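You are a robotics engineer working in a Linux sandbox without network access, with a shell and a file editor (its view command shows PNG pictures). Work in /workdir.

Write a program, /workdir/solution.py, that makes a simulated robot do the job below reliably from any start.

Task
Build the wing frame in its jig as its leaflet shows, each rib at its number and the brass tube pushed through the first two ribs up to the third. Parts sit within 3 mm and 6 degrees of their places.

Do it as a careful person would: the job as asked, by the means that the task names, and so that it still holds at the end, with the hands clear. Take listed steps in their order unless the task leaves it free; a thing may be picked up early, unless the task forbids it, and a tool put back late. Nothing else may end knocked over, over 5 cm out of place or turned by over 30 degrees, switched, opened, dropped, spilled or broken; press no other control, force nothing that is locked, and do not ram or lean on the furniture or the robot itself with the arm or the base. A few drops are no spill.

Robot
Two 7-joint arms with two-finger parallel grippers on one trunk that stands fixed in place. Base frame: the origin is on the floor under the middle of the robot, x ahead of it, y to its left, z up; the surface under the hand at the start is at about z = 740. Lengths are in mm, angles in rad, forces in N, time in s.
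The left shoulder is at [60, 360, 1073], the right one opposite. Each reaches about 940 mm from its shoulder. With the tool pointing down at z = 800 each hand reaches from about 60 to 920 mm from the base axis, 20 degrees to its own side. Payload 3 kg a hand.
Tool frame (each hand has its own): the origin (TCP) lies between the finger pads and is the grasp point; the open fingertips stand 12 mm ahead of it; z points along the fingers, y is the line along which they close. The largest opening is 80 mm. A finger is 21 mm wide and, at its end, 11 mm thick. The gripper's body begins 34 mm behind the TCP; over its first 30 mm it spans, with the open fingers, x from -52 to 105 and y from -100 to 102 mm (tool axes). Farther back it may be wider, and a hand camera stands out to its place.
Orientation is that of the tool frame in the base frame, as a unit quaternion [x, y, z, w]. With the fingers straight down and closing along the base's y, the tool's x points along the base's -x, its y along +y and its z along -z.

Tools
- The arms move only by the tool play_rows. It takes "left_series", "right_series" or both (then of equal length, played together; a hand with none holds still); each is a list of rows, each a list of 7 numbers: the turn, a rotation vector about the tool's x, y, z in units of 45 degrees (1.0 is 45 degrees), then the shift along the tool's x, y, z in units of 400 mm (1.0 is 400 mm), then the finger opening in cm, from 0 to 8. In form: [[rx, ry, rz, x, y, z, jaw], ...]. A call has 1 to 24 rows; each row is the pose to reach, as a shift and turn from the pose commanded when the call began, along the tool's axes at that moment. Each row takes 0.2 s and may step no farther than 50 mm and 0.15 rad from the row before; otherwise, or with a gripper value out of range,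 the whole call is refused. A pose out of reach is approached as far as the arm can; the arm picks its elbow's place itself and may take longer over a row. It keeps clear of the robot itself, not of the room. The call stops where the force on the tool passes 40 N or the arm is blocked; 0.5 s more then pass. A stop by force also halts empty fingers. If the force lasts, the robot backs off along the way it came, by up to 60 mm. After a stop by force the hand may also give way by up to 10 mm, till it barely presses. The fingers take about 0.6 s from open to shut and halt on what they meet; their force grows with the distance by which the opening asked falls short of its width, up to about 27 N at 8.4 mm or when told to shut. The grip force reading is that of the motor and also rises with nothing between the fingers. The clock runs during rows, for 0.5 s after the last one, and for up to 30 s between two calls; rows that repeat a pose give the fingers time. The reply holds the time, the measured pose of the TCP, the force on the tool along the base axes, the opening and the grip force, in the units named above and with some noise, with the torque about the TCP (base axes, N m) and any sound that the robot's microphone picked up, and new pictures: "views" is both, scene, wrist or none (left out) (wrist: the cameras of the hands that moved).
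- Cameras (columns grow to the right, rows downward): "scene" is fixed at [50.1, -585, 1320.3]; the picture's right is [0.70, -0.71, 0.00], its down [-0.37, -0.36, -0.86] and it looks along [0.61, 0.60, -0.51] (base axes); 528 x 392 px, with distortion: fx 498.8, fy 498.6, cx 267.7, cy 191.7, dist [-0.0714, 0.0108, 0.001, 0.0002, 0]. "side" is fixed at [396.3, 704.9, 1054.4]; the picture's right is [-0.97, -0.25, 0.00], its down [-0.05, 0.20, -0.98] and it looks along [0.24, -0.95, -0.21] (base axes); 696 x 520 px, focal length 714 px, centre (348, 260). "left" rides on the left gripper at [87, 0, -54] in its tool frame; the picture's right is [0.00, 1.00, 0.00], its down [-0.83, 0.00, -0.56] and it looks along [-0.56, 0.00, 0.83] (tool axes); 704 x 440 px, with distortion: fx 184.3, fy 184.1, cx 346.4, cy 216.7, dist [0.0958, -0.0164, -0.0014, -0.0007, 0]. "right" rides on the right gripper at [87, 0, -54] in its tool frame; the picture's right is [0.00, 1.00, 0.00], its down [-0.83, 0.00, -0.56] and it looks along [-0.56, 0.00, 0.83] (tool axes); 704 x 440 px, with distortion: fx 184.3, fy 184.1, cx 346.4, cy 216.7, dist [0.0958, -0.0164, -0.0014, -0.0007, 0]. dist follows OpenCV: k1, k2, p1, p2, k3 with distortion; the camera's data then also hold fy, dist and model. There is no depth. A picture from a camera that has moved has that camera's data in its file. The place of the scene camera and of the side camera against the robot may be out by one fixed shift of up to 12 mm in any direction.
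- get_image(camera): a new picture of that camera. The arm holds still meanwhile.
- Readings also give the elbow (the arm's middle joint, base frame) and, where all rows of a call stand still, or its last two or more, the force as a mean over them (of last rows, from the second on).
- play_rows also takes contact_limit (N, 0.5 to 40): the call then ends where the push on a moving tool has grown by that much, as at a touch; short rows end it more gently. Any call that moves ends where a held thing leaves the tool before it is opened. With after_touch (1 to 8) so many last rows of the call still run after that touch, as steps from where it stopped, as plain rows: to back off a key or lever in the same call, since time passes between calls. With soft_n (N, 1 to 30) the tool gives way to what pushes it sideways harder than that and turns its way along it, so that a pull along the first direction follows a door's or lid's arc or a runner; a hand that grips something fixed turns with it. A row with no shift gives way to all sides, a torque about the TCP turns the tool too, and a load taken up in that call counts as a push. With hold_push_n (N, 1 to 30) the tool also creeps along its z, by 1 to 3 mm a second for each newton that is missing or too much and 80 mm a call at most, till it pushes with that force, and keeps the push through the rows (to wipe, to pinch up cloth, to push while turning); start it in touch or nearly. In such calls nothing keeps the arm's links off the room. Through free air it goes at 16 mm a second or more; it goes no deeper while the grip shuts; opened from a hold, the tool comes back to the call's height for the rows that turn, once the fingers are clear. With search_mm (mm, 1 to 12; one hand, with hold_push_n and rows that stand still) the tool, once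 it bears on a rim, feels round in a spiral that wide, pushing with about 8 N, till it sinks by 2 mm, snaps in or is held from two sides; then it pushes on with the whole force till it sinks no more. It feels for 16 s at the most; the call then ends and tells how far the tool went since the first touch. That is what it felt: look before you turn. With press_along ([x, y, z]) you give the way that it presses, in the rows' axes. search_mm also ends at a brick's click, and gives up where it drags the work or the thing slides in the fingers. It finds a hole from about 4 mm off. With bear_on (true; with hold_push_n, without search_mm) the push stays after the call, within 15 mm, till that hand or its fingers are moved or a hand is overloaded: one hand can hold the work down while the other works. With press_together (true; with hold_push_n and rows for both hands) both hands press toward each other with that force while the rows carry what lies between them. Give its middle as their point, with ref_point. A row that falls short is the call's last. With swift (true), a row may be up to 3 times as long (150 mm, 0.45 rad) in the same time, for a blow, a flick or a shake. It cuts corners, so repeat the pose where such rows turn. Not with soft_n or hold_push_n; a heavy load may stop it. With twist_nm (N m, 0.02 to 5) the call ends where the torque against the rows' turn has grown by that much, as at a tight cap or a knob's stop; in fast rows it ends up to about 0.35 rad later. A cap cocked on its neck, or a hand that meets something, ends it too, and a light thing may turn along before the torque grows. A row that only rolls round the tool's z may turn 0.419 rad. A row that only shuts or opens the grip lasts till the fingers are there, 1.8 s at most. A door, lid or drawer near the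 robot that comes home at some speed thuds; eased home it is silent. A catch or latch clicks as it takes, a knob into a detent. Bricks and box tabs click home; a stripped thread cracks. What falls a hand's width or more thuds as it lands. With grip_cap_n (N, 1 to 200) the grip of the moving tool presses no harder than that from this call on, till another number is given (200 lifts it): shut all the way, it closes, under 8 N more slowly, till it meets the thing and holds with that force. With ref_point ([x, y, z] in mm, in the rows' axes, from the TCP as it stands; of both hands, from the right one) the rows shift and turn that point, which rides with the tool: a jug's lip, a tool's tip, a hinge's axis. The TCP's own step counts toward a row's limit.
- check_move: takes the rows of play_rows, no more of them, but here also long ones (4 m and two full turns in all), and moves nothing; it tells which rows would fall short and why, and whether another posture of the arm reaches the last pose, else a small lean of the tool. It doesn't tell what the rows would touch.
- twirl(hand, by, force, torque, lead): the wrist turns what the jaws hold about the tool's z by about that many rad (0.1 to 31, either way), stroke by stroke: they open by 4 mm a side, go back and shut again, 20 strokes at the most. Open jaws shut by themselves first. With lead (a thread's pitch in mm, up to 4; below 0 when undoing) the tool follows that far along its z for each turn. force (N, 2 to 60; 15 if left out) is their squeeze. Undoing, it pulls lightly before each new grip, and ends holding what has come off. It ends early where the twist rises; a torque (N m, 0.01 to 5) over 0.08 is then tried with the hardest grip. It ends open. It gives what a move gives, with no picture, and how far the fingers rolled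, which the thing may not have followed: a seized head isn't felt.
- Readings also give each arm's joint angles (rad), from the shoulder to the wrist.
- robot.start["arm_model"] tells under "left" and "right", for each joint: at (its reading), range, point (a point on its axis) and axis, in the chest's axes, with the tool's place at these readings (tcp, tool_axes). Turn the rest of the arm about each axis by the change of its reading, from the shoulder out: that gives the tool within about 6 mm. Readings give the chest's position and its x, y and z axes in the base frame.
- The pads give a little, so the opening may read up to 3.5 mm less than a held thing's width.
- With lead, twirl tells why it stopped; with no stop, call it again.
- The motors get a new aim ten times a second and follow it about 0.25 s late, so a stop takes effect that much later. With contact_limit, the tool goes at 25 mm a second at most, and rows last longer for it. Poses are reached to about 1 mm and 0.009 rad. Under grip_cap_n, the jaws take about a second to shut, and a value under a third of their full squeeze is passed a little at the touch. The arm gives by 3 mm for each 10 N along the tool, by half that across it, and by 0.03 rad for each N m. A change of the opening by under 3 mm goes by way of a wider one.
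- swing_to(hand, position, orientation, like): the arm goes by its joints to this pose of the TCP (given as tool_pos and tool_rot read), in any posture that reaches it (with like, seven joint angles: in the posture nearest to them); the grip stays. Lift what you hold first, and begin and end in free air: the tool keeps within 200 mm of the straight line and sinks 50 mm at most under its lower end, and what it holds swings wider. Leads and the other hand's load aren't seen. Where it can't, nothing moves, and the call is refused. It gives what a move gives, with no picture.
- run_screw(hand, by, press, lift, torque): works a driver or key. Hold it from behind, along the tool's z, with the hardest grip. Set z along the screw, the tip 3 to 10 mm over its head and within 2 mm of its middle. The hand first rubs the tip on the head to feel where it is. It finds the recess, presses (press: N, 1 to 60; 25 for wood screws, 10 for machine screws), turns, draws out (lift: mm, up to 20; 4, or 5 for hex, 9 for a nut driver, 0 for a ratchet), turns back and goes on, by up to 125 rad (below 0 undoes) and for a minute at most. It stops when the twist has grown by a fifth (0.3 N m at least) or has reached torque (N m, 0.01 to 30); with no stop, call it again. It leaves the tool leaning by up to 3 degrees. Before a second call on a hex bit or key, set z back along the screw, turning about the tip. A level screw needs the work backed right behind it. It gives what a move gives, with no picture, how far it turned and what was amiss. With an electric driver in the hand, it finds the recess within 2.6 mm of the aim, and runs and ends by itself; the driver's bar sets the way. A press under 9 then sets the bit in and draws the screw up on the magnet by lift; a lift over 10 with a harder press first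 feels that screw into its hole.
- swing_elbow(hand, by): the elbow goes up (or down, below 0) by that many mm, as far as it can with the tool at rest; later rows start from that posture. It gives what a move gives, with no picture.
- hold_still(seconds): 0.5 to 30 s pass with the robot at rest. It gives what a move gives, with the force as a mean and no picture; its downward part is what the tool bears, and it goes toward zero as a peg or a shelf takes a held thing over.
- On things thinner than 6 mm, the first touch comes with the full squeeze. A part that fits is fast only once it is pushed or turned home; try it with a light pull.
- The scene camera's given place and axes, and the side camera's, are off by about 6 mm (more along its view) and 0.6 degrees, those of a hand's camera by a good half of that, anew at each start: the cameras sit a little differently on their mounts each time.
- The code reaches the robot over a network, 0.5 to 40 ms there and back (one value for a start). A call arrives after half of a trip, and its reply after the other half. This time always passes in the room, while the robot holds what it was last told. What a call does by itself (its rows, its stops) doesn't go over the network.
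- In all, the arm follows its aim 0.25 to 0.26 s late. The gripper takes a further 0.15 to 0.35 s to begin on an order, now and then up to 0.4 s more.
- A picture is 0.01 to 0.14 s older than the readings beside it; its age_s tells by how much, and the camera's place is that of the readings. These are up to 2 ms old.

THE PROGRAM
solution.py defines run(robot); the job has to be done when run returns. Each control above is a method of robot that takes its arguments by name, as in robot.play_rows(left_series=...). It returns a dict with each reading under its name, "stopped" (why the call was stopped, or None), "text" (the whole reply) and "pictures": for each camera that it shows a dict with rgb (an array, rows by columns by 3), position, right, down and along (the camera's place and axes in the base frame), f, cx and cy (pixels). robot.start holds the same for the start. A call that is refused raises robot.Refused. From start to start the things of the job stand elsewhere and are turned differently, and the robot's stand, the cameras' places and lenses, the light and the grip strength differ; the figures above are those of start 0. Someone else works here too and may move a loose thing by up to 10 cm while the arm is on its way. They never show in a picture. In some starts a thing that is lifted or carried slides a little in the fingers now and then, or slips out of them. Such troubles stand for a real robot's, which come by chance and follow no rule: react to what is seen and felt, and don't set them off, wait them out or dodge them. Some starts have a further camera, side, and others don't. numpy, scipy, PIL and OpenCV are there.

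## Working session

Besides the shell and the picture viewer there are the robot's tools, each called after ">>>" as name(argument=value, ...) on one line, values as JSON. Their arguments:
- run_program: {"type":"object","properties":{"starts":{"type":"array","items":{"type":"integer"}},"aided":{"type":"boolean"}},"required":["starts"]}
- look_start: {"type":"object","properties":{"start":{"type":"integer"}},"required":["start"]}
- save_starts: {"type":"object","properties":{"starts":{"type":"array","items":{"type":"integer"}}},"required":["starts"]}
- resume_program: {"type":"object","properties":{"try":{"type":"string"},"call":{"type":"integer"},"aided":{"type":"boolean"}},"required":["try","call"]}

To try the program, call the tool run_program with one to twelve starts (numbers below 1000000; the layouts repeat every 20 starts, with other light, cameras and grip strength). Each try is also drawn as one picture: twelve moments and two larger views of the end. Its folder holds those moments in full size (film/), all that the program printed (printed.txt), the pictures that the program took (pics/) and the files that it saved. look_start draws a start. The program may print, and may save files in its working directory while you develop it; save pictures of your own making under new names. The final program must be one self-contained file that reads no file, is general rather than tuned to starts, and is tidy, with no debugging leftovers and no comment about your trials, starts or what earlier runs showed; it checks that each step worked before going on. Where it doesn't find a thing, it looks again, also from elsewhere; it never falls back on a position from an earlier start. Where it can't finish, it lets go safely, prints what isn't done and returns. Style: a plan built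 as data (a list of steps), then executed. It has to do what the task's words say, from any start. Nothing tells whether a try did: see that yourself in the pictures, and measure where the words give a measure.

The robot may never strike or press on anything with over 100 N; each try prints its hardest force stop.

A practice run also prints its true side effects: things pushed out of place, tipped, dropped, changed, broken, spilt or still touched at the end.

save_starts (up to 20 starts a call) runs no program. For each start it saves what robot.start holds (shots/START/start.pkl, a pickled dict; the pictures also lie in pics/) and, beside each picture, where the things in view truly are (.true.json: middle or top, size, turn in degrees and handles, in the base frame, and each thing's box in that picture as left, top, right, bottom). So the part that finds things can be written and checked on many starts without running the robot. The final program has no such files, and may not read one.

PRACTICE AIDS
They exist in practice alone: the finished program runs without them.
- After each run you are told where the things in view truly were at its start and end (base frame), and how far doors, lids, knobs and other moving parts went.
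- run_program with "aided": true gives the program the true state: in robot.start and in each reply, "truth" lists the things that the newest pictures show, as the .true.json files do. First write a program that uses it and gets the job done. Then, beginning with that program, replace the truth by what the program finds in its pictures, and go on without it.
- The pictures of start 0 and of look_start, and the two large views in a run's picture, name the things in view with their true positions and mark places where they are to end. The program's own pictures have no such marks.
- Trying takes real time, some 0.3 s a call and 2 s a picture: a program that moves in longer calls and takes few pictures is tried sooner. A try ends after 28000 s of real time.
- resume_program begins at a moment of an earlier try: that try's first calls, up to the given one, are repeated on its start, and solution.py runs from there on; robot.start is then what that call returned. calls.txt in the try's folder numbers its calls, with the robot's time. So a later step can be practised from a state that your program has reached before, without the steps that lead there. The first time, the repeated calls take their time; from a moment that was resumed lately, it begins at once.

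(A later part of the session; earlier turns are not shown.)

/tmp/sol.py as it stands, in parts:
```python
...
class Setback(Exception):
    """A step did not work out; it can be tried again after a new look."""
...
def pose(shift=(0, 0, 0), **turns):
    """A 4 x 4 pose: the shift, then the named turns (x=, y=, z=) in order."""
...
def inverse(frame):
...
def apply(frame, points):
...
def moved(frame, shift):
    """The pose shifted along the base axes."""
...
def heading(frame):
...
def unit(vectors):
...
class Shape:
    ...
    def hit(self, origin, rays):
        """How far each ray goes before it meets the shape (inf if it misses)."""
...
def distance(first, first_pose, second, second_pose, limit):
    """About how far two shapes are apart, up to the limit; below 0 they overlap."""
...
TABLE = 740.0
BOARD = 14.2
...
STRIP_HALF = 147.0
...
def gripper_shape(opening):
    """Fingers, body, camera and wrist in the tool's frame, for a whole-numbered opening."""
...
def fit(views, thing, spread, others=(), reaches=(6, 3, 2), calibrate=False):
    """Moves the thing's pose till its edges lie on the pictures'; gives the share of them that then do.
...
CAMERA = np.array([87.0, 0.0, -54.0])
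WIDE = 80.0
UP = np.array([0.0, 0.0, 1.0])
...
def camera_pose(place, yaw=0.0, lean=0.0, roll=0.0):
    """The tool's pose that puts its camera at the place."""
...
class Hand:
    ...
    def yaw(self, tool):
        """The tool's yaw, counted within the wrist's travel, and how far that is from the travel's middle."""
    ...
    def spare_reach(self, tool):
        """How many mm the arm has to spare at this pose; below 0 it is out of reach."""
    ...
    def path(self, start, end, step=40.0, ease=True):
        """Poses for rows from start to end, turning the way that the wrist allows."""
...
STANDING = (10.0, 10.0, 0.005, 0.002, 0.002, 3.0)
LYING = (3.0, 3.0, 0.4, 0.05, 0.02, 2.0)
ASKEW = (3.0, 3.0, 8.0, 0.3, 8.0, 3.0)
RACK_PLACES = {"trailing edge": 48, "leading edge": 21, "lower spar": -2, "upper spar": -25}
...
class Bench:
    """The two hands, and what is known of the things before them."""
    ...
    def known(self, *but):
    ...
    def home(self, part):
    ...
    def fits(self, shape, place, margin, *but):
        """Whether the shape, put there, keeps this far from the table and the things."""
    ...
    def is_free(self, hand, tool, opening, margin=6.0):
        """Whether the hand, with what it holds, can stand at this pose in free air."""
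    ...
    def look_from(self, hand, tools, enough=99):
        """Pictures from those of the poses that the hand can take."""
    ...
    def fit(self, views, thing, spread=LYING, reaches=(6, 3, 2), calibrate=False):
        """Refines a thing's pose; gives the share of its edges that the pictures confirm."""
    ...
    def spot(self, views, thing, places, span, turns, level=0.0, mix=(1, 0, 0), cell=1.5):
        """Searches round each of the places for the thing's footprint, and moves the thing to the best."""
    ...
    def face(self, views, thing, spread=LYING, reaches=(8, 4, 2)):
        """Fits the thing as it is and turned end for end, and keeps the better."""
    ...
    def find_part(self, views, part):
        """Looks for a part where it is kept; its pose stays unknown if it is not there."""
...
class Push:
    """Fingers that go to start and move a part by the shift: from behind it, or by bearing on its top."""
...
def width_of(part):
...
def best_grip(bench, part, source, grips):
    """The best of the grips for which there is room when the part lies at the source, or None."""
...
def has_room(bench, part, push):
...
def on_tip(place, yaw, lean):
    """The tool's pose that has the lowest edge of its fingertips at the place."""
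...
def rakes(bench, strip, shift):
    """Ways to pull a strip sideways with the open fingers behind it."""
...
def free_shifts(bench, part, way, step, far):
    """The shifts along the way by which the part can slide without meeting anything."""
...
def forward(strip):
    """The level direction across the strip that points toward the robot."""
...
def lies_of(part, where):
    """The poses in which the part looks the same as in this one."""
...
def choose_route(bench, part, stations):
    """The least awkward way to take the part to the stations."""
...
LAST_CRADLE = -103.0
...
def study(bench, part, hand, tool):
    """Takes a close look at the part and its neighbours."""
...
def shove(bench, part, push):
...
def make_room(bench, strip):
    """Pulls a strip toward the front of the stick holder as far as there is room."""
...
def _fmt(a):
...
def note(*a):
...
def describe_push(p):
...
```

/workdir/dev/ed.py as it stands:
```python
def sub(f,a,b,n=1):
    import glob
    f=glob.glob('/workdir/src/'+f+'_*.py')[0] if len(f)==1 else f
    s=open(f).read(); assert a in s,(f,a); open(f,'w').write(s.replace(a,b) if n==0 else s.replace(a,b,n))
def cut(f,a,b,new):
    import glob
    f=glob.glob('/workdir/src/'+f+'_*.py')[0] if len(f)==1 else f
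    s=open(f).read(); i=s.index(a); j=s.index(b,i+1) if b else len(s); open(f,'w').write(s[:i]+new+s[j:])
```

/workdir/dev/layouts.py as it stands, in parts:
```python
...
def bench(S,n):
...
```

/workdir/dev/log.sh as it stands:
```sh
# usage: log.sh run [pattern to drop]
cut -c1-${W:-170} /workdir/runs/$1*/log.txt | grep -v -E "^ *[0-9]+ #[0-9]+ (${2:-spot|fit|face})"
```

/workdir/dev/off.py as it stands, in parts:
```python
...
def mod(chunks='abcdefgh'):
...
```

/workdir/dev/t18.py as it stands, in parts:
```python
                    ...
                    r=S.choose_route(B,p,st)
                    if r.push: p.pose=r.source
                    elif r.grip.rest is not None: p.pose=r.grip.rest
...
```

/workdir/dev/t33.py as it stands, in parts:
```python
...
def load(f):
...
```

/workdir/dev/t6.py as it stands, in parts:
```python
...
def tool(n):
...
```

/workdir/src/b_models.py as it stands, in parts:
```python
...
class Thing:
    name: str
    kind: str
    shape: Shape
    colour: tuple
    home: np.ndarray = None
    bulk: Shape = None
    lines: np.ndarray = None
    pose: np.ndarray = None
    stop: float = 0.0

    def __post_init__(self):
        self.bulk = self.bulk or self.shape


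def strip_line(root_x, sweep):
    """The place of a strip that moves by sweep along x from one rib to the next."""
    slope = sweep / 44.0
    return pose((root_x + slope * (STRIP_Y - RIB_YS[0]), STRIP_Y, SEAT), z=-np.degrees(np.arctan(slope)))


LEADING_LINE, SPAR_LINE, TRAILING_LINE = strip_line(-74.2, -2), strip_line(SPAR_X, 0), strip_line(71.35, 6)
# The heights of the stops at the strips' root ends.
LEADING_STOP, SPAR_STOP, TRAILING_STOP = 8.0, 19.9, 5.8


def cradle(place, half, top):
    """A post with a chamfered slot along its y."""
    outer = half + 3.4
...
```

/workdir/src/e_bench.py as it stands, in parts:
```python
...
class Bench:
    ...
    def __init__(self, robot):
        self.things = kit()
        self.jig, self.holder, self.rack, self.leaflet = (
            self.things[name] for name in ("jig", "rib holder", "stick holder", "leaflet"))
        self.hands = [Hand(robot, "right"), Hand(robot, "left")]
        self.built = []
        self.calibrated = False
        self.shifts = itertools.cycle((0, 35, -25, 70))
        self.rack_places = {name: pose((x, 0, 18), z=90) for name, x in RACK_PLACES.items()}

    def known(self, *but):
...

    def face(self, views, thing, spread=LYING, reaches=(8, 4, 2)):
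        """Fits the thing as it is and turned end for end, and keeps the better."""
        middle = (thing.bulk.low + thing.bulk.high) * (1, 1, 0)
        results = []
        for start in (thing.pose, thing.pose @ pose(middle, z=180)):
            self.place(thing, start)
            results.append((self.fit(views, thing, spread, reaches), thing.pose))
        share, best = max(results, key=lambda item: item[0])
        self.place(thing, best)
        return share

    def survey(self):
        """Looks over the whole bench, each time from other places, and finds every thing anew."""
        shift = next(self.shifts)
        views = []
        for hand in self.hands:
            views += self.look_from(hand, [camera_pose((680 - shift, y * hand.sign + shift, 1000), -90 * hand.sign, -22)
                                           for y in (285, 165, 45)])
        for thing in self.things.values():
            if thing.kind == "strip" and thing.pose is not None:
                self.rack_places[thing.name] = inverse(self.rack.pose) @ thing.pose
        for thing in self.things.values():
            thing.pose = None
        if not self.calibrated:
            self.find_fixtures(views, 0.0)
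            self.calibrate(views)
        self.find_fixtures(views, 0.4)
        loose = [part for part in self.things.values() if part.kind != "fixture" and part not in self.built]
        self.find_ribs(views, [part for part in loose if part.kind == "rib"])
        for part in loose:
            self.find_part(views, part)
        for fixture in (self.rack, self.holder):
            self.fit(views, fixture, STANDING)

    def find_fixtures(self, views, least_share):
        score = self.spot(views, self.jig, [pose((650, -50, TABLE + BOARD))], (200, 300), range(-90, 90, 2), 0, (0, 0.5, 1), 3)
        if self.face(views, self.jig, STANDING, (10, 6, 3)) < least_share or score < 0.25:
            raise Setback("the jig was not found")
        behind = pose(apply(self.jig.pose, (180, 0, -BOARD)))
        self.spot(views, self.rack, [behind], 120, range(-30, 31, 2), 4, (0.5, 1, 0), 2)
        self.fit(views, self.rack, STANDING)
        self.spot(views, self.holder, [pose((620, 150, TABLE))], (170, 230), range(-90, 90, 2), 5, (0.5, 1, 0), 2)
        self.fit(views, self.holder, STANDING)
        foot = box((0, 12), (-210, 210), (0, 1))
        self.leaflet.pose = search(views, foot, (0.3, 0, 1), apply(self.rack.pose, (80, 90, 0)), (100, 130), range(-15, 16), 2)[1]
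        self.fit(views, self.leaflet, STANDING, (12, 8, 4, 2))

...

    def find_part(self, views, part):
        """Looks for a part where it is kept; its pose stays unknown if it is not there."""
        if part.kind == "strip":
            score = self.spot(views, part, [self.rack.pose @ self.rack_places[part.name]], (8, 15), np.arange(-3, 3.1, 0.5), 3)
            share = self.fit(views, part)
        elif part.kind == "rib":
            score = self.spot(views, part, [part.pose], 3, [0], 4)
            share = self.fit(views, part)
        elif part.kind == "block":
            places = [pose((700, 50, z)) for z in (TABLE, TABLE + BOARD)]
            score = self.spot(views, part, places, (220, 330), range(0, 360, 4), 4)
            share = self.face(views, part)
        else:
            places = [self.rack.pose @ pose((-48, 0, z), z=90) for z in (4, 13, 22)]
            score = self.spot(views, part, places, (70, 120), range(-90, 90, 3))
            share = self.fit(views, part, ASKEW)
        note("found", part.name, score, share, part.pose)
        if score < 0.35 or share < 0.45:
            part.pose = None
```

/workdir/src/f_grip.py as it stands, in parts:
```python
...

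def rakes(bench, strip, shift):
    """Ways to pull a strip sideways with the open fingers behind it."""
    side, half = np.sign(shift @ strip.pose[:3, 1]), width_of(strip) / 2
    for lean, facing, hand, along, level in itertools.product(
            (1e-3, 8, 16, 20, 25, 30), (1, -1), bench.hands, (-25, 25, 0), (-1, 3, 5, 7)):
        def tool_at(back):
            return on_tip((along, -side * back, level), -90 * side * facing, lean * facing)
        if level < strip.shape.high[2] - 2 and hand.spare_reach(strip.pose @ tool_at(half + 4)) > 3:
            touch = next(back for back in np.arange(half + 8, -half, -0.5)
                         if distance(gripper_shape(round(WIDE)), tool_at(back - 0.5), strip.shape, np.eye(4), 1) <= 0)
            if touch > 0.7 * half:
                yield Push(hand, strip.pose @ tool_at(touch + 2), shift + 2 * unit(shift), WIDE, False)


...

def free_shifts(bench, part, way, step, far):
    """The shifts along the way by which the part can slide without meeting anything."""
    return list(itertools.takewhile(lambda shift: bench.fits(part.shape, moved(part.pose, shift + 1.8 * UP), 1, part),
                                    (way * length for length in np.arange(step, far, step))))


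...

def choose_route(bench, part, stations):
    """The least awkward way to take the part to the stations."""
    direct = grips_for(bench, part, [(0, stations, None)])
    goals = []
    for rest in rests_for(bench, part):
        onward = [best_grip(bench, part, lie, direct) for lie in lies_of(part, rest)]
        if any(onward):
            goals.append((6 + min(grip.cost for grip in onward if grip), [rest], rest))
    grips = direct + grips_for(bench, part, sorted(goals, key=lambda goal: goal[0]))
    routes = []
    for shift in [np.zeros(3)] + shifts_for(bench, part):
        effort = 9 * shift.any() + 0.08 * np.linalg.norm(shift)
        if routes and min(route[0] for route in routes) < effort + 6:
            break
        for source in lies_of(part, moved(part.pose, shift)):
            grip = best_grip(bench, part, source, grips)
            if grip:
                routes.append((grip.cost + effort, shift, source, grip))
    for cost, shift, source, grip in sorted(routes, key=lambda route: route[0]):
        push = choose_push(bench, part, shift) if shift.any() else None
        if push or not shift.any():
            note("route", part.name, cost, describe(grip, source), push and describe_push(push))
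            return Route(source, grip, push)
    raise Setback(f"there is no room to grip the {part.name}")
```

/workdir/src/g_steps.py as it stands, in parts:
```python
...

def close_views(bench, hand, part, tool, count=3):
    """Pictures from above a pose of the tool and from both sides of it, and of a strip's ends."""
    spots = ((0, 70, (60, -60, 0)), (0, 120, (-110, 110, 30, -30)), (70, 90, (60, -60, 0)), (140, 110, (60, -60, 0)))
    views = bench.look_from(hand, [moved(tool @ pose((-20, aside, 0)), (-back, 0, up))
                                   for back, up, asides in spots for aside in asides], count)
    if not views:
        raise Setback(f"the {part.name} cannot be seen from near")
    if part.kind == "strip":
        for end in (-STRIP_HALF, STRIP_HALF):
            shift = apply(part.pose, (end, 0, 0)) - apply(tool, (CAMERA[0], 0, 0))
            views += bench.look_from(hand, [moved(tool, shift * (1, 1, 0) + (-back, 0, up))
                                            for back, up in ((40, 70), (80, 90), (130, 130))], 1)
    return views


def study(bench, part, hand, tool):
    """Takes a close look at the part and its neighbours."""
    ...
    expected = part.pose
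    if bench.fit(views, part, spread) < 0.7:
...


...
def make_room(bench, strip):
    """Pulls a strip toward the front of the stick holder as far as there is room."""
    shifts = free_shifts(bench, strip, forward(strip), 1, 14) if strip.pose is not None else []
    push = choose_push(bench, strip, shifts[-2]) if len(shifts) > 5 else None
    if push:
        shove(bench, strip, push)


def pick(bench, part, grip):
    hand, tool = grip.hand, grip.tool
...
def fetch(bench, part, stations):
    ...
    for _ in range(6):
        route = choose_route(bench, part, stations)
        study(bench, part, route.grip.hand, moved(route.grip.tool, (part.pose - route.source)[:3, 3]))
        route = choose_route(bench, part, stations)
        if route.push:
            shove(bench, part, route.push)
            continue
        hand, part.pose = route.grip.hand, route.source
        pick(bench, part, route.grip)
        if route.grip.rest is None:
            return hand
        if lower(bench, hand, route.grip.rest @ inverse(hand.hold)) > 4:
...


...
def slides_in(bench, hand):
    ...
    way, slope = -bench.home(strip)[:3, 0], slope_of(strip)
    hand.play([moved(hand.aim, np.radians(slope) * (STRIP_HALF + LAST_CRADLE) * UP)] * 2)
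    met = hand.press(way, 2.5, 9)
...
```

```bash
cd /workdir; W=150 sh dev/log.sh 026_start21 'spot|fit|face|STATE|found|ribs|press |mount|gripped' | cut -c6- | head -95
```

```text
#0 STEP find the jig and the parts 0
#50 STEP set the tip block on its pins 0
#50 route tip block 16.55 Lf x-3 z15.0 l-8 r0 o38 c17 None
#56 route tip block 16.62 Lf x-3 z18.0 l-8 r5 o44 c17 None
#58 last look tip block 0.95 97 [-0.37 0.28 -0.16 | -0.00 -0.00 -0.06]
#71 T-held tip block (-0.07 -0.60 0.01) (-90.00 5.00)
#71 HOLD tip block 0.43 0.92 29.60
#82 poke 0 0 16 [0.53 -1.32 0.17 | -0.31 0.05 0.00] (0.47 -0.99 4.33)
#86 T-moved tip block (627.00 -216.00 808.00 -90.00 5.00) (625.00 -215.00 777.00 -90.00 0.00)
#88 PLACED tip block 0.96 [-0.39 0.12 0.55 | -0.65 -0.89 0.44] (0.40 0.52 1.35)
#88 STEP lay the lower spar 0
#88 route lower spar 24.69 R x-56 z9.5 l0 r6 o11 c25 None
#100 route lower spar 24.20 R x-56 z9.5 l0 r9 o11 c24 None
#102 last look lower spar 0.95 105 [-0.05 0.28 -0.02 | -0.00 -0.00 0.01]
#119 T-held lower spar (-0.47 0.32 0.37) (-90.00 7.00)
#119 HOLD lower spar 0.92 -1.49 6.90
#129 poke 0 0 8 [0.36 -0.21 -0.01 | 0.12 -0.05 -0.14] (1.31 0.88 3.96)
#134 slid True [-147.13 1.00 -2.78 | 0.04 -5.15 -0.05] (2.25 -0.27 -0.12)
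#135 levelled [-0.78 0.42 -0.05 | -0.20 -0.04 -0.05] (4.20 1.90 4.10)
#136 pressed [-0.59 0.44 -0.05 | -0.20 -0.04 -0.13] (1.70 -0.38 4.07)
#140 T-moved lower spar (603.00 -48.00 810.00 -90.00 7.00) (605.00 -54.00 770.00 -90.00 0.00)
#147 PLACED lower spar 0.98 [-0.82 0.18 0.86 | -0.63 -0.15 -0.03] (0.82 0.26 1.25)
#147 STEP lay the leading edge 0
#147 route leading edge 23.46 R x-56 z9.5 l0 r6 o21 c13 rake:R y0 l20 by(-18 -0)
#156 route leading edge 23.52 R x-56 z9.5 l0 r6 o21 c13 rake:R y0 l20 by(-18 0)
#158 last look leading edge 0.95 91 [0.11 0.43 -0.04 | -0.00 0.00 -0.00]
#166 shove down False (-0.26 -0.26 0.78) (-0.20 -1.00 -0.30)
#174 shoved (-17.86 0.54 0.08) (-18.00 0.00 0.00) (-0.30 -1.00 0.20)
#175 route leading edge 13.32 R x-56 z9.5 l0 r6 o21 c13 None
#177 T-moved leading edge (846.00 -70.00 763.00 -90.00 0.00) (831.00 -70.00 763.00 -90.00 0.00)
#183 route leading edge 15.33 R x-56 z9.5 l0 r6 o17 c15 None
#185 last look leading edge 0.95 94 [-0.28 0.34 0.15 | 0.00 0.00 -0.07]
#199 T-held leading edge (0.19 0.54 0.00) (-88.00 3.00)
#199 HOLD leading edge 0.91 0.65 6.70
#209 poke 0 0 9 [1.26 -0.27 -1.29 | -0.15 0.06 -0.36] (0.14 0.42 3.64)
#214 slid True [-148.96 0.95 -3.18 | 0.01 -2.56 -0.12] (2.65 -0.56 0.03)
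#215 levelled [-2.57 0.85 -0.71 | 0.07 -0.13 -0.12] (1.72 0.52 2.50)
#216 pressed [-2.48 0.65 -0.71 | 0.07 -0.13 -0.12] (0.66 1.63 4.75)
#220 T-moved leading edge (571.00 -49.00 808.00 -88.00 3.00) (571.00 -55.00 772.00 -87.00 0.00)
#227 PLACED leading edge 0.97 [-1.55 0.15 0.46 | 1.52 -0.13 -0.07] (1.55 0.32 0.80)
#227 STEP lay the trailing edge 0
#231 last look upper spar 0.96 115 [0.25 -0.16 -0.40 | -0.00 0.00 -0.01]
#239 shove down False (-0.74 0.05 0.50) (-0.60 -0.10 -0.40)
#247 shoved (-11.04 -0.65 -0.50) (-11.00 0.00 0.00) (-0.50 0.00 0.70)
#248 route trailing edge 24.46 R x-56 z9.5 l0 r6 o29 c12 drag:R y-180 l-35 by(-48 -0)
#250 T-moved upper spar (800.00 -70.00 761.00 -90.00 0.00) (792.00 -70.00 761.00 -90.00 0.00)
#256 route trailing edge 24.92 R x-56 z9.5 l0 r3 o28 c12 drag:R y-180 l-35 by(-48 -0)
#260 last look trailing edge 0.96 124 [0.09 -0.28 0.07 | -0.00 -0.00 -0.03]
#268 shove down True (-0.35 0.11 -0.27) (0.00 0.90 0.90)
#268 drag (0.00 0.00 0.00) (0.00 0.90 0.90)
#269 drag (-8.70 0.90 1.20) (-0.10 -0.60 3.60)
#270 drag (-16.30 -0.80 -1.70) (0.50 -0.20 0.40)
#271 drag (-23.70 0.80 -9.30) (-0.90 0.00 1.30)
#271 shoved (-24.05 0.91 -9.57) (-48.00 -0.06 -0.00) (-0.90 0.00 1.30)
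#272 route trailing edge 18.60 R x-56 z9.5 l0 r12 o29 c19 None
#281 SETBACK the trailing edge is not where it was 
#304 STEP lay the trailing edge 1
#304 route trailing edge 25.11 R x-56 z9.5 l0 r6 o29 c12 drag:R y180 l-35 by(-48 0)
#315 route trailing edge 25.10 R x-56 z9.5 l0 r6 o29 c12 drag:R y-180 l-35 by(-48 -0)
#319 last look trailing edge 0.96 124 [0.01 -0.20 -0.16 | -0.00 0.00 -0.05]
#327 shove down True (0.34 -0.18 -0.77) (-0.10 0.30 0.20)
#327 drag (0.00 0.00 0.00) (-0.10 0.30 0.20)
#328 drag (-7.10 0.10 1.20) (0.20 -0.30 4.00)
#329 drag (-16.90 -0.30 -1.60) (0.10 -0.60 0.10)
#330 drag (-24.30 -0.30 -9.20) (0.80 -0.30 0.30)
#330 shoved (-23.96 -0.48 -9.97) (-48.00 -0.14 -0.00) (0.80 -0.30 0.30)
#331 route trailing edge 24.58 R x-56 z9.5 l0 r6 o25 c13 rake:R y0 l25 by(-30 -0)
#334 T-moved trailing edge (873.00 -70.00 761.00 -90.00 0.00) (876.00 -69.00 761.00 -90.00 0.00)
#340 route trailing edge 27.01 R x-56 z9.5 l0 r6 o25 c14 drag:R y-180 l-35 by(-48 -0)
#343 last look trailing edge 0.96 124 [-0.07 -0.26 0.28 | -0.00 0.00 0.01]
#351 shove down True (-0.39 0.34 -0.32) (-0.40 -1.00 1.20)
#351 drag (0.00 0.00 0.00) (-0.40 -1.00 1.20)
#352 drag (-7.60 0.60 1.50) (0.60 0.20 4.60)
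#353 drag (-17.00 0.20 -2.70) (-0.40 0.20 0.30)
#353 shoved (-17.39 0.54 -3.02) (-48.00 -0.09 -0.00) (-0.40 0.20 0.30)
#354 route trailing edge 25.13 R x-56 z9.5 l0 r6 o25 c13 rake:R y-180 l-30 by(-38 -0)
#363 route trailing edge 26.31 R x-56 z9.5 l0 r6 o25 c13 drag:R y-180 l-35 by(-52 -0)
#366 last look trailing edge 0.96 124 [-0.05 -0.27 0.17 | -0.00 0.00 -0.01]
#371 shove down True (0.24 -0.02 -0.48) (-1.20 -0.20 0.20)
#371 drag (0.00 0.00 0.00) (-1.20 -0.20 0.20)
#372 drag (-8.40 0.00 1.60) (0.10 0.60 3.60)
#373 drag (-17.80 0.10 -2.20) (-0.70 0.40 0.10)
#374 drag (-26.00 -0.40 -9.60) (0.30 -0.50 1.60)
#374 shoved (-25.76 -0.42 -10.08) (-52.00 -0.16 -0.00) (0.30 -0.50 1.60)
#375 route trailing edge 24.43 R x-56 z9.5 l0 r6 o25 c13 rake:R y0 l25 by(-30 -0)
#384 SETBACK the trailing edge is not where it was 
#405 STEP lay the trailing edge 2
#405 route trailing edge 33.14 R x-56 z9.5 l0 r6 o20 c20 drag:R y-180 l-35 by(-56 -0)
#416 route trailing edge 29.13 R x-56 z9.5 l0 r9 o22 c16 drag:R y-180 l-35 by(-52 -0)
#420 last look trailing edge 0.96 124 [0.06 -0.50 -0.20 | -0.00 -0.00 -0.06]
#428 shove down True (0.39 0.16 -0.60) (-0.90 0.70 1.10)
#428 drag (0.00 0.00 0.00) (-0.90 0.70 1.10)
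#429 drag (-7.70 0.20 1.10) (0.90 -0.50 3.70)
#430 drag (-18.20 -0.30 -3.00) (0.20 0.20 -0.70)
#430 shoved (-17.81 -0.14 -3.60) (-52.00 -0.23 -0.00) (0.20 0.20 -0.70)
```

```bash
cd /workdir; W=150 sh dev/log.sh 026_start36 'spot|fit|face|STATE|found|ribs|press |mount|gripped|route|T-held|HOLD|last' | cut -c6- | head -60;  W=150 sh dev/log.sh 026_start5 'spot|fit|face|STATE|found|ribs|press |mount' | cut -c6- | head -40
```

```text
#0 STEP find the jig and the parts 0
#47 STEP set the tip block on its pins 0
#68 shove down True (0.61 -0.05 -0.78) (-0.10 -0.20 0.50)
#68 drag (0.00 0.00 0.00) (-0.10 -0.20 0.50)
#69 drag (-6.00 -3.30 0.00) (0.90 0.00 2.70)
#70 drag (-14.60 -8.00 0.30) (1.20 0.50 3.00)
#71 drag (-21.00 -13.20 0.30) (1.20 0.80 2.20)
#72 drag (-26.90 -15.50 0.40) (0.60 1.70 3.00)
#73 drag (-35.60 -20.10 0.60) (-1.00 -1.20 2.80)
#74 shoved (-39.89 -23.35 -0.38) (-41.57 -24.00 0.00) (0.40 0.50 2.90)
#78 T-moved tip block (842.00 1.00 750.00 -10.00 0.00) (806.00 -21.00 750.00 -12.00 0.00)
#102 poke 0 0 16 [-0.45 0.22 -0.91 | -0.20 -0.15 0.03] (-0.80 0.52 4.15)
#106 T-moved tip block (627.00 -366.00 808.00 -90.00 5.00) (626.00 -365.00 777.00 -90.00 0.00)
#108 PLACED tip block 0.91 [0.26 0.32 -0.07 | 0.53 0.32 0.20] (0.26 0.50 0.35)
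#108 STEP lay the lower spar 0
#153 poke 0 0 8 [0.10 0.39 0.05 | 0.18 -0.09 0.03] (0.88 -0.25 4.34)
#157 slid True [-147.49 0.48 -2.75 | 0.42 -5.19 0.01] (2.74 0.10 0.02)
#158 levelled [-0.96 0.36 -0.26 | 0.09 0.16 0.12] (4.69 -0.19 3.61)
#159 pressed [-0.84 0.17 -0.18 | 0.01 0.08 0.03] (0.68 1.18 4.73)
#163 T-moved lower spar (606.00 -200.00 810.00 -90.00 5.00) (605.00 -204.00 770.00 -90.00 0.00)
#170 PLACED lower spar 0.96 [-0.95 0.03 0.87 | 0.05 -0.16 -0.11] (0.95 0.30 1.28)
#170 STEP lay the leading edge 0
#194 shove down False (-0.28 -0.21 -0.07) (1.10 -0.40 -0.60)
#202 shoved (-21.38 0.79 0.63) (-22.00 0.04 0.00) (0.40 -0.20 -0.20)
#205 T-moved leading edge (846.00 -220.00 763.00 -90.00 0.00) (828.00 -219.00 763.00 -90.00 0.00)
#247 poke 0 0 9 [-0.31 -0.43 -1.05 | -0.10 0.19 -0.22] (0.31 0.43 4.25)
#251 slid True [-149.90 0.69 -2.28 | -0.02 -2.19 -0.06] (2.84 -0.46 -0.14)
#252 levelled [-3.05 0.28 -0.73 | -0.22 0.01 -0.06] (2.79 -0.12 3.50)
#253 pressed [-2.85 0.37 -0.73 | -0.22 0.01 -0.06] (0.95 0.93 4.93)
#257 T-moved leading edge (571.00 -198.00 809.00 -88.00 3.00) (571.00 -205.00 772.00 -87.00 0.00)
#264 PLACED leading edge 0.95 [-1.61 0.28 0.54 | 1.54 -0.15 -0.07] (1.61 0.45 0.93)
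#264 STEP lay the trailing edge 0
#275 shove down False (-0.48 0.36 -0.70) (0.00 0.10 0.20)
#281 shoved (-10.78 0.06 0.70) (-11.00 0.02 0.00) (-0.30 0.40 0.00)
#284 T-moved upper spar (800.00 -220.00 761.00 -90.00 0.00) (793.00 -220.00 761.00 -90.00 0.00)
#301 shove down True (-0.30 -0.34 -0.56) (-0.40 -0.10 0.80)
#301 drag (0.00 0.00 0.00) (-0.40 -0.10 0.80)
#302 drag (-7.80 0.30 0.00) (1.10 0.50 4.20)
#303 drag (-16.50 -0.30 0.40) (0.70 -1.30 2.50)
#304 drag (-23.40 0.00 0.40) (1.30 -0.30 2.40)
#305 drag (-32.50 0.30 0.50) (0.70 -0.30 3.80)
#306 drag (-39.50 -0.60 1.10) (0.20 -0.40 2.90)
#307 shoved (-48.80 0.36 0.44) (-48.00 0.05 -0.00) (-0.30 0.00 2.40)
#310 T-moved trailing edge (873.00 -220.00 761.00 -90.00 0.00) (828.00 -219.00 761.00 -90.00 0.00)
#351 poke 0 0 9 [-0.44 0.39 -1.64 | -0.46 0.01 0.29] (-0.26 1.54 4.26)
#355 slid True [-149.49 0.63 -3.08 | -0.37 -2.01 0.29] (2.21 -0.74 -0.09)
#356 levelled [-2.54 0.72 -0.87 | -0.56 -0.32 0.12] (2.40 0.83 4.51)
#357 pressed [-2.42 0.53 -0.97 | -0.56 -0.32 0.12] (0.78 0.98 4.71)
#361 T-moved leading edge (571.00 -205.00 772.00 -87.00 0.00) (571.00 -202.00 772.00 -87.00 0.00)
#361 T-moved trailing edge (691.00 -200.00 804.00 -98.00 9.00) (690.00 -204.00 770.00 -98.00 0.00)
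#368 PLACED trailing edge 0.91 [0.67 0.13 0.10 | -0.08 -0.09 -0.06] (0.67 0.28 0.34)
#371 UNDONE ()
#0 STEP find the jig and the parts 0
#50 STEP set the tip block on its pins 0
#50 route tip block 17.88 L x-3 z15.0 l8 r0 o42 c6 drag:L y-12 l0 by(0 36)
#56 route tip block 17.99 L x-3 z15.0 l8 r0 o42 c6 drag:L y-12 l0 by(0 36)
#58 T-moved tip block (788.00 216.00 750.00 -2.00 0.00) (795.00 128.00 750.00 -5.00 0.00)
#58 last look tip block 0.01 103 [-1.38 -1.95 0.04 | -0.00 0.00 0.48]
#58 SETBACK the tip block has moved 
#83 STEP set the tip block on its pins 1
#83 route tip block 25.65 Lf x-3 z15.0 l-8 r0 o42 c10 drag:L y-18 l0 by(-42 -73)
#89 route tip block 25.66 Lf x-3 z15.0 l-8 r0 o42 c10 drag:L y-18 l0 by(-42 -73)
#91 last look tip block 0.95 103 [0.21 -0.49 0.05 | -0.00 0.00 0.07]
#99 shove down True (0.49 -0.68 0.90) (0.50 -1.30 0.00)
#99 drag (0.00 0.00 0.00) (0.50 -1.30 0.00)
#100 drag (-2.70 -7.10 -0.30) (-0.20 1.70 3.40)
#101 drag (-8.60 -14.40 -0.10) (0.70 0.50 2.40)
#102 drag (-12.60 -22.20 -0.10) (-0.20 1.30 3.20)
#103 drag (-17.40 -28.70 0.10) (0.50 0.30 2.80)
#104 drag (-21.10 -37.40 -0.30) (-1.00 0.30 3.20)
#105 drag (-25.20 -42.50 0.20) (1.20 -0.10 2.30)
#106 drag (-28.90 -51.00 -0.10) (0.90 0.60 2.90)
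#107 drag (-33.60 -58.70 -0.40) (-0.80 -0.20 2.50)
#108 drag (-37.80 -65.30 -0.10) (-0.30 1.20 3.20)
#109 shoved (-41.81 -73.08 1.10) (-42.00 -72.75 0.00) (1.40 0.80 4.70)
#110 route tip block 10.07 Lf x-3 z15.0 l-8 r0 o42 c10 None
#112 T-moved tip block (795.00 128.00 750.00 -5.00 0.00) (753.00 56.00 750.00 -5.00 0.00)
#116 route tip block 9.84 Lf x-3 z15.0 l-8 r0 o42 c10 None
#118 last look tip block 0.92 97 [0.09 0.50 0.10 | -0.00 -0.00 0.14]
#134 gripped tip block 29.40 (-0.67 -0.26 0.09) (-0.11 0.10 -0.03)
#138 T-moved upper spar (744.00 -133.00 761.00 -88.00 0.00) (746.00 -142.00 761.00 -89.00 0.00)
#138 T-held tip block (0.29 0.06 1.03) (-90.00 0.00)
#138 HOLD tip block 0.71 -0.24 29.40
#149 poke 0 0 16 [0.43 -0.72 0.04 | -0.43 -0.25 -0.01] (0.17 -0.47 4.74)
#153 T-moved tip block (577.00 -265.00 809.00 -90.00 0.00) (576.00 -265.00 777.00 -90.00 0.00)
#155 PLACED tip block 0.95 [0.02 -0.20 -0.32 | -1.03 -0.71 0.20] (0.02 0.38 0.95)
#155 STEP lay the lower spar 0
#155 route lower spar 19.07 R x-56 z9.5 l0 r3 o11 c19 None
#170 SETBACK there is no room to grip the lower spar 
#190 STEP lay the lower spar 1
#190 SETBACK there is no room to grip the lower spar 
#214 STEP lay the lower spar 2
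```

```bash
cd /workdir/dev; cat > t34.py <<'E'
from off import *
from layouts import Rb
def state(S,path):
    st=pickle.load(open('/workdir/runs/'+path,'rb')); B=S.Bench(Rb)
    for n,p in st['poses'].items(): B.things[n].pose=p
    B.built=[B.things[n] for n in st['built']]; B.calibrated=True
    for h,d in zip(B.hands,st['hands']): h.__dict__.update(d); h.load=d['load'] and B.things[d['load']]
    return B
if __name__=='__main__':
    S=mod('abcdefg')
    B=state(S,'026_start32/'+os.path.basename(glob.glob('/workdir/runs/026_start32/state_*')[0])); p=B.things['tip block']
    print(S._fmt(B.leaflet.pose),S._fmt(p.pose))
    r=S.choose_route(B,p,[B.home(p)]); h=r.grip.hand; tool=S.moved(r.grip.tool,(p.pose-r.source)[:3,3]); print(S._fmt(tool))
    for back,up,asides in ((0, 70, (60, -60, 0)), (0, 120, (-110, 110, 30, -30)), (70, 90, (60, -60, 0)), (140, 110, (60, -60, 0))):
        for a in asides:
            t=S.moved(tool@S.pose((-20,a,0)),(-back,0,up)); print(back,up,a,'%.0f'%h.spare_reach(t),B.is_free(h,t,80),h.yaw(t))
E
python t34.py; grep route ../runs/026_start32/log.txt | cut -c1-150
```

```text
[887.87 -129.23 740.00 | 0.00 -0.00 -0.16] [853.07 84.78 739.93 | 0.00 -0.00 86.74]
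   6 #0 route tip block 41.14 L x-3 z15.0 l8 r0 o42 c25 REST drag:L y-20 l20 by(-42 73)
[852.90 81.79 754.93 | 180.00 8.00 -93.26]
0 70 60 -12 False (np.float64(86.73884764401137), np.float64(150.89535032322692))
0 70 -60 -100 False (np.float64(86.73884764401134), np.float64(148.7865757076931))
0 70 0 -43 False (np.float64(86.73884764401134), np.float64(149.76772015577882))
0 120 -110 -148 False (np.float64(86.73884764401134), np.float64(148.0616744428945))
0 120 110 -16 False (np.float64(86.73884764401132), np.float64(151.9714113174747))
0 120 30 -13 False (np.float64(86.73884764401136), np.float64(150.31129710069263))
0 120 -30 -71 False (np.float64(86.73884764401132), np.float64(149.2606411971517))
70 90 60 -19 False (np.float64(86.73884764401136), np.float64(152.74568662641803))
70 90 -60 -34 False (np.float64(86.73884764401134), np.float64(150.2093511829719))
70 90 0 -14 False (np.float64(86.73884764401137), np.float64(151.38259169368928))
140 110 60 -28 False (np.float64(86.73884764401132), np.float64(154.96999501211678))
140 110 -60 -16 False (np.float64(86.73884764401136), np.float64(151.88054883173766))
140 110 0 -21 False (np.float64(86.73884764401136), np.float64(153.30020233249712))
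 105 #49 route tip block 41.14 L x-3 z15.0 l8 r0 o42 c25 REST drag:L y-20 l20 by(-42 73)
 156 #71 route tip block 42.83 L x-3 z15.0 l8 r0 o42 c27 REST drag:L y-20 l20 by(-42 73)
 200 #91 route tip block 41.06 L x-3 z15.0 l8 r0 o42 c25 REST drag:L y-20 l20 by(-42 73)
 244 #113 route tip block 42.92 L x-3 z15.0 l8 r0 o42 c27 REST drag:L y-20 l20 by(-42 73)
```

```bash
cd /workdir/dev; cat > /tmp/e3.py <<'E'
from ed import *
sub('f','(1e-3, 8, 16, 20, 25, 30), (1, -1)','(1e-3, 8, 16, 20, 25, 30, 35, 40, 45), (1, -1)')
E
PYTHONPATH=. python /tmp/e3.py; (W='tra' python t18.py 0 1 2 4 5 > /tmp/a.txt &  W='tra' python t18.py 13 16 19 6 7 > /tmp/b.txt; wait; cat /tmp/a.txt /tmp/b.txt)
```

```text
0 8s trail 20 R x-56 r6 o29 c8 drag:R y0 l10 by(-48 0) | trail 8 R x-56 r6 o29 c8 
1 2s trail 24 R x-56 r6 o29 c12 rake:R y180 l-45 by(-50 0) | trail 11 R x-56 r6 o29 c12 
2 8s trail 20 R x-56 r6 o29 c8 drag:R y0 l10 by(-48 0) | trail 8 R x-56 r6 o29 c8 
4 5s trail 20 R x-56 r3 o24 c7 rake:R y-178 l-40 by(-54 -2) | trail 7 R x-56 r3 o24 c7 
5 4s trail 20 R x-56 r3 o24 c7 rake:R y-178 l-30 by(-54 -2) | trail 7 R x-56 r3 o24 c7 
13 7s trail 20 R x-56 r6 o29 c8 rake:R y180 l-45 by(-50 0) | trail 8 R x-56 r6 o29 c8 
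16 4s trail 20 R x-56 r6 o29 c8 rake:R y180 l-45 by(-50 0) | trail 8 R x-56 r6 o29 c8 
19 3s trail 20 R x-56 r6 o29 c8 rake:R y-179 l-30 by(-50 -1) | trail 8 R x-56 r6 o29 c8 
6 4s trail 18 R x-56 r3 o28 c6 rake:R y-2 l20 by(-46 2) | trail 5 R x-56 r3 o28 c6 
7 3s trail 18 R x-56 r3 o28 c6 rake:R y2 l20 by(-50 -2) | trail 5 R x-56 r3 o28 c6 
```

```bash
cd /workdir/dev; cat > /tmp/e4.py <<'E'
from ed import *
sub('b','''    pose: np.ndarray = None
    stop: float = 0.0

    def __post_init__(self):
        self.bulk = self.bulk or self.shape
''','''    stop: float = 0.0
    pose: np.ndarray = None
    last_pose: np.ndarray = None

    def __post_init__(self):
        self.bulk = self.bulk or self.shape

    @property
    def middle(self):
        return apply(self.pose, (self.bulk.low + self.bulk.high) / 2)

    def both_ways(self):
        """Its pose, and that pose turned end for end."""
        return [self.pose, pose(self.middle, z=180) @ moved(self.pose, -self.middle)]

    def forget(self):
        if self.pose is not None:
            self.last_pose, self.pose = self.pose, None
''')
cut('e','    def face(self','    def survey','''    def best_fit(self, views, thing, starts, spread=LYING, reaches=(8, 4, 2)):
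        """Fits the thing from each of the poses, and keeps the best."""
        results = []
        for start in starts:
            self.place(thing, start)
            results.append((self.fit(views, thing, spread, reaches), thing.pose))
        share, best = max(results, key=lambda item: item[0])
        self.place(thing, best)
        return share

''')
sub('e','''        for thing in self.things.values():
            if thing.kind == "strip" and thing.pose is not None:
                self.rack_places[thing.name] = inverse(self.rack.pose) @ thing.pose
        for thing in self.things.values():
            thing.pose = None
''','''        for thing in self.things.values():
            thing.forget()
''')
sub('e','''        self.rack_places = {name: pose((x, 0, 18), z=90) for name, x in RACK_PLACES.items()}
''','')
sub('e','self.face(views, self.jig, STANDING, (10, 6, 3))','self.best_fit(views, self.jig, self.jig.both_ways(), STANDING, (10, 6, 3))')
cut('e','    def find_part',None,'''    def find_part(self, views, part):
        """Looks for a part where it is kept and where it was last; its pose stays unknown if it is at neither."""
        if part.kind == "strip":
            place = self.rack.pose @ pose((RACK_PLACES[part.name], 0, 18), z=90)
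            self.spot(views, part, [place], (8, 15), np.arange(-3, 3.1, 0.5), 3)
        elif part.kind == "rib":
            self.spot(views, part, [part.pose], 3, [0], 4)
        elif part.kind == "block":
            self.spot(views, part, [pose((700, 50, z)) for z in (TABLE, TABLE + BOARD)], (220, 330), range(0, 360, 4), 4)
        else:
            places = [self.rack.pose @ pose((-48, 0, z), z=90) for z in (4, 13, 22)]
            self.spot(views, part, places, (70, 120), range(-90, 90, 3))
        starts = part.both_ways() if part.kind == "block" else [part.pose]
        if part.last_pose is not None:
            starts.append(part.last_pose)
        share = self.best_fit(views, part, starts, ASKEW if part.kind == "tube" else LYING, (6, 3, 2))
        note("found", part.name, share, part.pose)
        if share < 0.6:
            part.pose = None
''')
# pushes
cut('f','def rakes','def free_shifts','''def rakes(bench, strip, shift, leans):
    """Ways to pull a strip sideways with the open fingers behind it."""
    side, half = np.sign(shift @ strip.pose[:3, 1]), width_of(strip) / 2
    for lean, facing, hand, along, level in itertools.product(leans, (1, -1), bench.hands, (-25, 25, 0), (-1, 3, 5, 7)):
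        def tool_at(back):
            return on_tip((along, -side * back, level), -90 * side * facing, lean * facing)
        if level < strip.shape.high[2] - 2 and hand.spare_reach(strip.pose @ tool_at(half + 4)) > 3:
            touch = next(back for back in np.arange(half + 8, -half, -0.5)
                         if distance(gripper_shape(round(WIDE)), tool_at(back - 0.5), strip.shape, np.eye(4), 1) <= 0)
            if touch > 0.7 * half:
                yield Push(hand, strip.pose @ tool_at(touch + 2), shift + 2 * unit(shift), WIDE, False)


def drags(bench, part, shift):
    """Ways to slide a part with the fingertips on its top. Narrow strips would roll over, and steep fingers slip."""
    above = apply(part.pose, (-8, -2, 0) if part.kind == "block" else (0, 0, 0)) + 100 * UP
    top = above - UP * part.shape.hit(apply(inverse(part.pose), above), -UP[None] @ part.pose[:3, :3])[0]
    for lean, hand in itertools.product((0, 10, -10, 20, -20), bench.hands):
        outward = np.degrees(np.arctan2(*(top - hand.shoulder)[1::-1]))
        across, along = (heading(part.pose) + np.array(turns) for turns in ((90, -90), (0, 180)))
        if part.kind == "block":
            yield from (Push(hand, on_tip(top, yaw, lean), shift, 0, True) for yaw in (outward, outward + 180, *across, *along))
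        elif part.kind == "strip" and lean and width_of(part) > 10:
            yield from (Push(hand, on_tip(top, yaw, lean), shift, 30, True) for yaw in across)
        elif part.kind == "tube" and not lean:
            yield from (Push(hand, on_tip(top, yaw, 0) @ pose((aside, 0, 0)), shift, 0, True)
                        for aside in (0, 2, -2, 4, -4) for yaw in across)


def choose_push(bench, part, shift):
    """A way to move the part by the shift, or None."""
    ways = drags(bench, part, shift)
    if part.kind == "strip":
        ways = itertools.chain(rakes(bench, part, shift, (1e-3, 8, 16, 20, 25)), ways, rakes(bench, part, shift, (30, 35, 40, 45)))
    return next((push for push in ways if has_room(bench, part, push)), None)


''')
sub('f','''        for source in lies_of(part, moved(part.pose, shift)):
            grip = best_grip(bench, part, source, grips)
''','''        for source in lies_of(part, moved(part.pose, shift)):
            grip = can_rise(bench, part, source) and best_grip(bench, part, source, grips)
''')
sub('f','''def choose_route(''','''def can_rise(bench, part, source):
    """Whether nothing hangs over the part when it lies at the source."""
    return all(bench.fits(part.shape, moved(source, up * UP), -0.8, part) for up in (5, 10, 15, 22))


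def choose_route(''')
sub('f','''    """The least awkward way to take the part to the stations."""''','''    """The least awkward way to take the part to the stations, or None."""''')
sub('f','''    raise Setback(f"there is no room to grip the {part.name}")''','''    return None''')
cut('g','def close_views','def study','''def overlooks(place):
    """Poses from which a hand's camera sees the place, the nearest first."""
    return [camera_pose(place + (-back, aside, up), yaw, lean)
            for back, up, lean in ((30, 170, -15), (90, 150, 0), (150, 150, 10))
            for aside, yaw in ((70, -20), (-70, 20), (0, 0))]


def close_views(bench, hand, part, tool, count=3):
    """Pictures from above a pose of the tool and from both sides of it, and of a strip's ends."""
    spots = [moved(tool @ pose((-20, aside, 0)), up * UP)
             for up, asides in ((70, (60, -60, 0)), (120, (-110, 110, 30, -30))) for aside in asides]
    views = bench.look_from(hand, spots + overlooks(part.middle), count)
    if not views:
        raise Setback(f"the {part.name} cannot be seen from near")
    if part.kind == "strip":
        for end in (-STRIP_HALF, STRIP_HALF):
            shift = apply(part.pose, (end, 0, 0)) - apply(tool, (CAMERA[0], 0, 0))
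            views += bench.look_from(hand, [moved(tool, shift * (1, 1, 0) + (-back, 0, up))
                                            for back, up in ((40, 70), (80, 90), (130, 130))], 1)
    return views


''')
sub('g','''    """Pulls a strip toward the front of the stick holder as far as there is room."""''','''    """Pulls a strip toward the front of the stick holder as far as there is room; tells whether there was any."""''')
sub('g','''    if push:
        shove(bench, strip, push)
''','''    if push:
        study(bench, strip, push.hand, push.start)
        shove(bench, strip, push)
    return bool(push)
''')
cut('g','''        route = choose_route(bench, part, stations)
        study''','        if route.push:','''        route = choose_route(bench, part, stations)
        if route:
            study(bench, part, route.grip.hand, moved(route.grip.tool, (part.pose - route.source)[:3, 3]))
            route = choose_route(bench, part, stations)
        if not route:
            strips = [other for other in bench.known(part, *bench.built) if other.kind == "strip"]
            if not any(make_room(bench, strip) for strip in sorted(strips, key=lambda strip: strip.middle[0])):
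                raise Setback(f"there is no room to grip the {part.name}")
            continue
''')
sub('g','np.radians(slope) * (STRIP_HALF + LAST_CRADLE) * UP','(1.4 + np.radians(slope) * (STRIP_HALF + LAST_CRADLE)) * UP')
sub('g','''        study(bench, strip, push.hand, push.start)
''','')
sub('t18.py','if r.push:',"if not r: raise S.Setback()\n                    if r.push:")
E
PYTHONPATH=. python /tmp/e4.py; cat > t35.py <<'E'
from t34 import *
S=mod('abcdefg')
B=state(S,'026_start5/state_155.pkl'); p=B.things['lower spar']; u=B.things['upper spar']
u.pose=S.pose((746,-142,758),z=91)
print(S.choose_route(B,p,[B.home(p)]))
sh=S.free_shifts(B,u,S.forward(u),1,14); print(len(sh)); push=S.choose_push(B,u,sh[-2]); print(push and S.describe_push(push))
E
python t35.py; (W='tip tra tub' python t18.py 0 1 2 3 4 5 6 7 8 9 > /tmp/a.txt &  W='tip tra tub' python t18.py 10 11 12 13 14 15 16 17 18 19 > /tmp/b.txt; wait; cat /tmp/a.txt /tmp/b.txt)
```

```text
   3 #0 route lower spar 19.07 R x-56 z9.5 l0 r3 o11 c19 None
Route(source=array([[  -0.04,   -1.  ,    0.  ,  767.68],
       [   1.  ,   -0.04,   -0.  , -134.29],
       [   0.  ,    0.  ,    1.  ,  758.07],
       [   0.  ,    0.  ,    0.  ,    1.  ]]), grip=Grip(hand=<sol.Hand object at 0x7f411cfccec0>, hold=array([[ -1. ,   0. ,  -0. , -56.3],
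       [  0. ,   1. ,   0. ,   0. ],
       [  0. ,   0. ,  -1. ,   9.5],
       [  0. ,   0. ,   0. ,   1. ]]), rest=None, cost=19.06666666666667, tool=array([[   0.04,   -1.  ,    0.05,  769.65],
       [  -1.  ,   -0.04,    0.  , -190.56],
       [  -0.  ,   -0.05,   -1.  ,  767.56],
       [   0.  ,    0.  ,    0.  ,    1.  ]]), opening=np.float64(10.71401573745768)), push=None)
11
rake:R y1 l25 by(-12 -0)
0 16s block 42 Lf x-17 z18.0 o42 c31 REST drag:L y-16 by(-12 21) | block 31 Lf x-17 z18.0 o42 c31 REST  | block 13 R x-17 z18.0 o35 c13  | trail 20 R x-56 r6 o29 c8 drag:R y0 l10 by(-48 0) | trail 8 R x-56 r6 o29 c8  | tube 8 R x18 z2.0 o13 c8 
1 12s block 14 Lf x-3 z15.0 l-8 o42 c15  | trail 24 R x-56 r6 o29 c12 rake:R y180 l-45 by(-50 0) | trail 11 R x-56 r6 o29 c12  | tube 34 Lf x18 z9.0 o13 c20 drag:L y1 by(2 70) | tube 19 Lf x18 z9.0 o13 c20 
2 9s block 14 R x-17 z18.0 l8 r5 o44 c15  | trail 20 R x-56 r6 o29 c8 drag:R y0 l10 by(-48 0) | trail 8 R x-56 r6 o29 c8  | tube 8 R x18 z2.0 o13 c8 
3 11s block 32 Lf x-17 z18.0 o42 c33 REST  | block 13 R x-17 z18.0 o35 c13  | trail 18 R x-56 r3 o28 c6 rake:R y-0 l20 by(-46 0) | trail 5 R x-56 r3 o28 c6  | tube 12 R x18 z2.0 o11 c12 
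4 15s block 17 R x-3 z15.0 l8 o42 c6 drag:L y-22 by(-36 0) | block 5 R x-3 z15.0 l8 o42 c6  | trail 20 R x-56 r3 o24 c7 drag:R y2 l10 by(-52 -2) | trail 7 R x-56 r3 o24 c7  | tube 8 R x18 z2.0 o13 c8 
5 11s block 17 L x-3 z15.0 l8 o42 c7 drag:L y-12 by(0 24) | block 6 L x-3 z15.0 l8 o42 c7  | trail 20 R x-56 r3 o24 c7 drag:R y2 l10 by(-52 -2) | trail 7 R x-56 r3 o24 c7  | tube 3 R x18 z2.0 o20 c3 
6 8s block 14 L x-17 z18.0 l8 r5 o44 c15  | trail 18 R x-56 r3 o28 c6 rake:R y-2 l20 by(-46 2) | trail 5 R x-56 r3 o28 c6  | tube 8 R x18 z2.0 o13 c8 
7 10s block 20 R x-3 z15.0 l8 o42 c6 drag:L y-21 by(-36 -62) | block 6 R x-3 z15.0 l8 o42 c6  | trail 18 R x-56 r3 o28 c6 rake:R y2 l20 by(-50 -2) | trail 5 R x-56 r3 o28 c6  | tube 3 R x18 z2.0 o20 c3 
8 15s block 22 Lf x-3 z15.0 l-8 o42 c10 drag:L y-14 by(-24 42) | block 9 Lf x-3 z15.0 l-8 o42 c10  | trail 18 R x-56 r3 o28 c6 rake:R y0 l16 by(-46 0) | trail 5 R x-56 r3 o28 c6  | tube 33 R x30 z9.0 l8 o11 c33 
9 13s block 21 R x-3 z15.0 o42 c6 drag:L y-21 l-0 by(-42 -73) | block 5 R x-3 z15.0 o42 c6  | trail 20 R x-56 r6 o29 c8 drag:R y0 l10 by(-48 0) | trail 8 R x-56 r6 o29 c8  | tube 8 R x18 z2.0 o13 c8 
10 7s block 16 Lf x-3 z18.0 l8 r5 o44 c16  | trail 18 R x-56 r3 o28 c6 drag:R y-2 l20 by(-48 2) | trail 5 R x-56 r3 o28 c6  | tube 5 R x18 z2.0 o16 c5 
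11 8s block 20 R x-17 z18.0 l24 o42 c21  | trail 18 R x-56 r3 o28 c6 rake:R y1 l8 by(-46 -1) | trail 5 R x-56 r3 o28 c6  | tube 7 R x18 z2.0 o20 c7 
12 9s block 43 R x-24 z18.0 l8 r5 o44 c26 drag:L y-20 l20 by(-48 -83) | block 26 R x-24 z18.0 l8 r5 o44 c26  | trail 17 R x-56 r3 o28 c6 rake:R y-2 l16 by(-42 1) | trail 5 R x-56 r3 o28 c6  | tube 3 R x18 z2.0 o20 c3 
13 11s block 17 R x-3 z15.0 l8 o42 c6 drag:L y-24 l-0 by(-31 -18) | block 5 R x-3 z15.0 l8 o42 c6  | trail 20 R x-56 r6 o29 c8 drag:R y0 l10 by(-48 0) | trail 8 R x-56 r6 o29 c8  | tube 10 R x18 z9.0 o20 c11 
14 11s block 44 Lf x-17 z18.0 o42 c31 REST drag:L y-17 l10 by(-42 24) | block 31 Lf x-17 z18.0 o42 c31 REST  | block 13 R x-17 z18.0 o35 c13  | trail 20 R x-56 r3 o24 c7 rake:R y179 l-40 by(-54 1) | trail 7 R x-56 r3 o24 c7  | tube 3 R x18 z2.0 o20 c3 
15 7s block 14 Lf x12 z18.0 o42 c15  | trail 18 R x-56 r3 o28 c6 rake:R y1 l16 by(-46 -1) | trail 5 R x-56 r3 o28 c6  | tube 5 R x18 z2.0 o16 c5 
16 11s FAIL block | trail 20 R x-56 r6 o29 c8 drag:R y0 l20 by(-48 0) | trail 8 R x-56 r6 o29 c8  | tube 30 R x18 z9.0 o20 c11 drag:R y176 by(-2 -130) | tube 10 R x18 z9.0 o20 c11 
17 11s block 17 R x-3 z15.0 l8 o42 c6 drag:L y-22 by(-31 -18) | block 5 R x-3 z15.0 l8 o42 c6  | trail 18 R x-56 r3 o28 c6 drag:R y-1 l10 by(-48 1) | trail 5 R x-56 r3 o28 c6  | tube 12 R x18 z2.0 o11 c12 
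18 16s block 19 Lf x-3 z15.0 o42 c7 drag:L y-15 l-0 by(0 36) | block 7 Lf x-3 z15.0 o42 c7  | trail 20 R x-56 r6 o29 c8 drag:R y0 l10 by(-48 0) | trail 8 R x-56 r6 o29 c8  | tube 8 R x18 z2.0 o13 c8 
19 12s block 17 L x-3 z15.0 l8 o42 c6 drag:L y-8 l-0 by(-18 31) | block 5 L x-3 z15.0 l8 o42 c6  | trail 20 R x-56 r6 o29 c8 rake:R y-179 l-30 by(-50 -1) | trail 8 R x-56 r6 o29 c8  | tube 8 R x18 z2.0 o13 c8 
```

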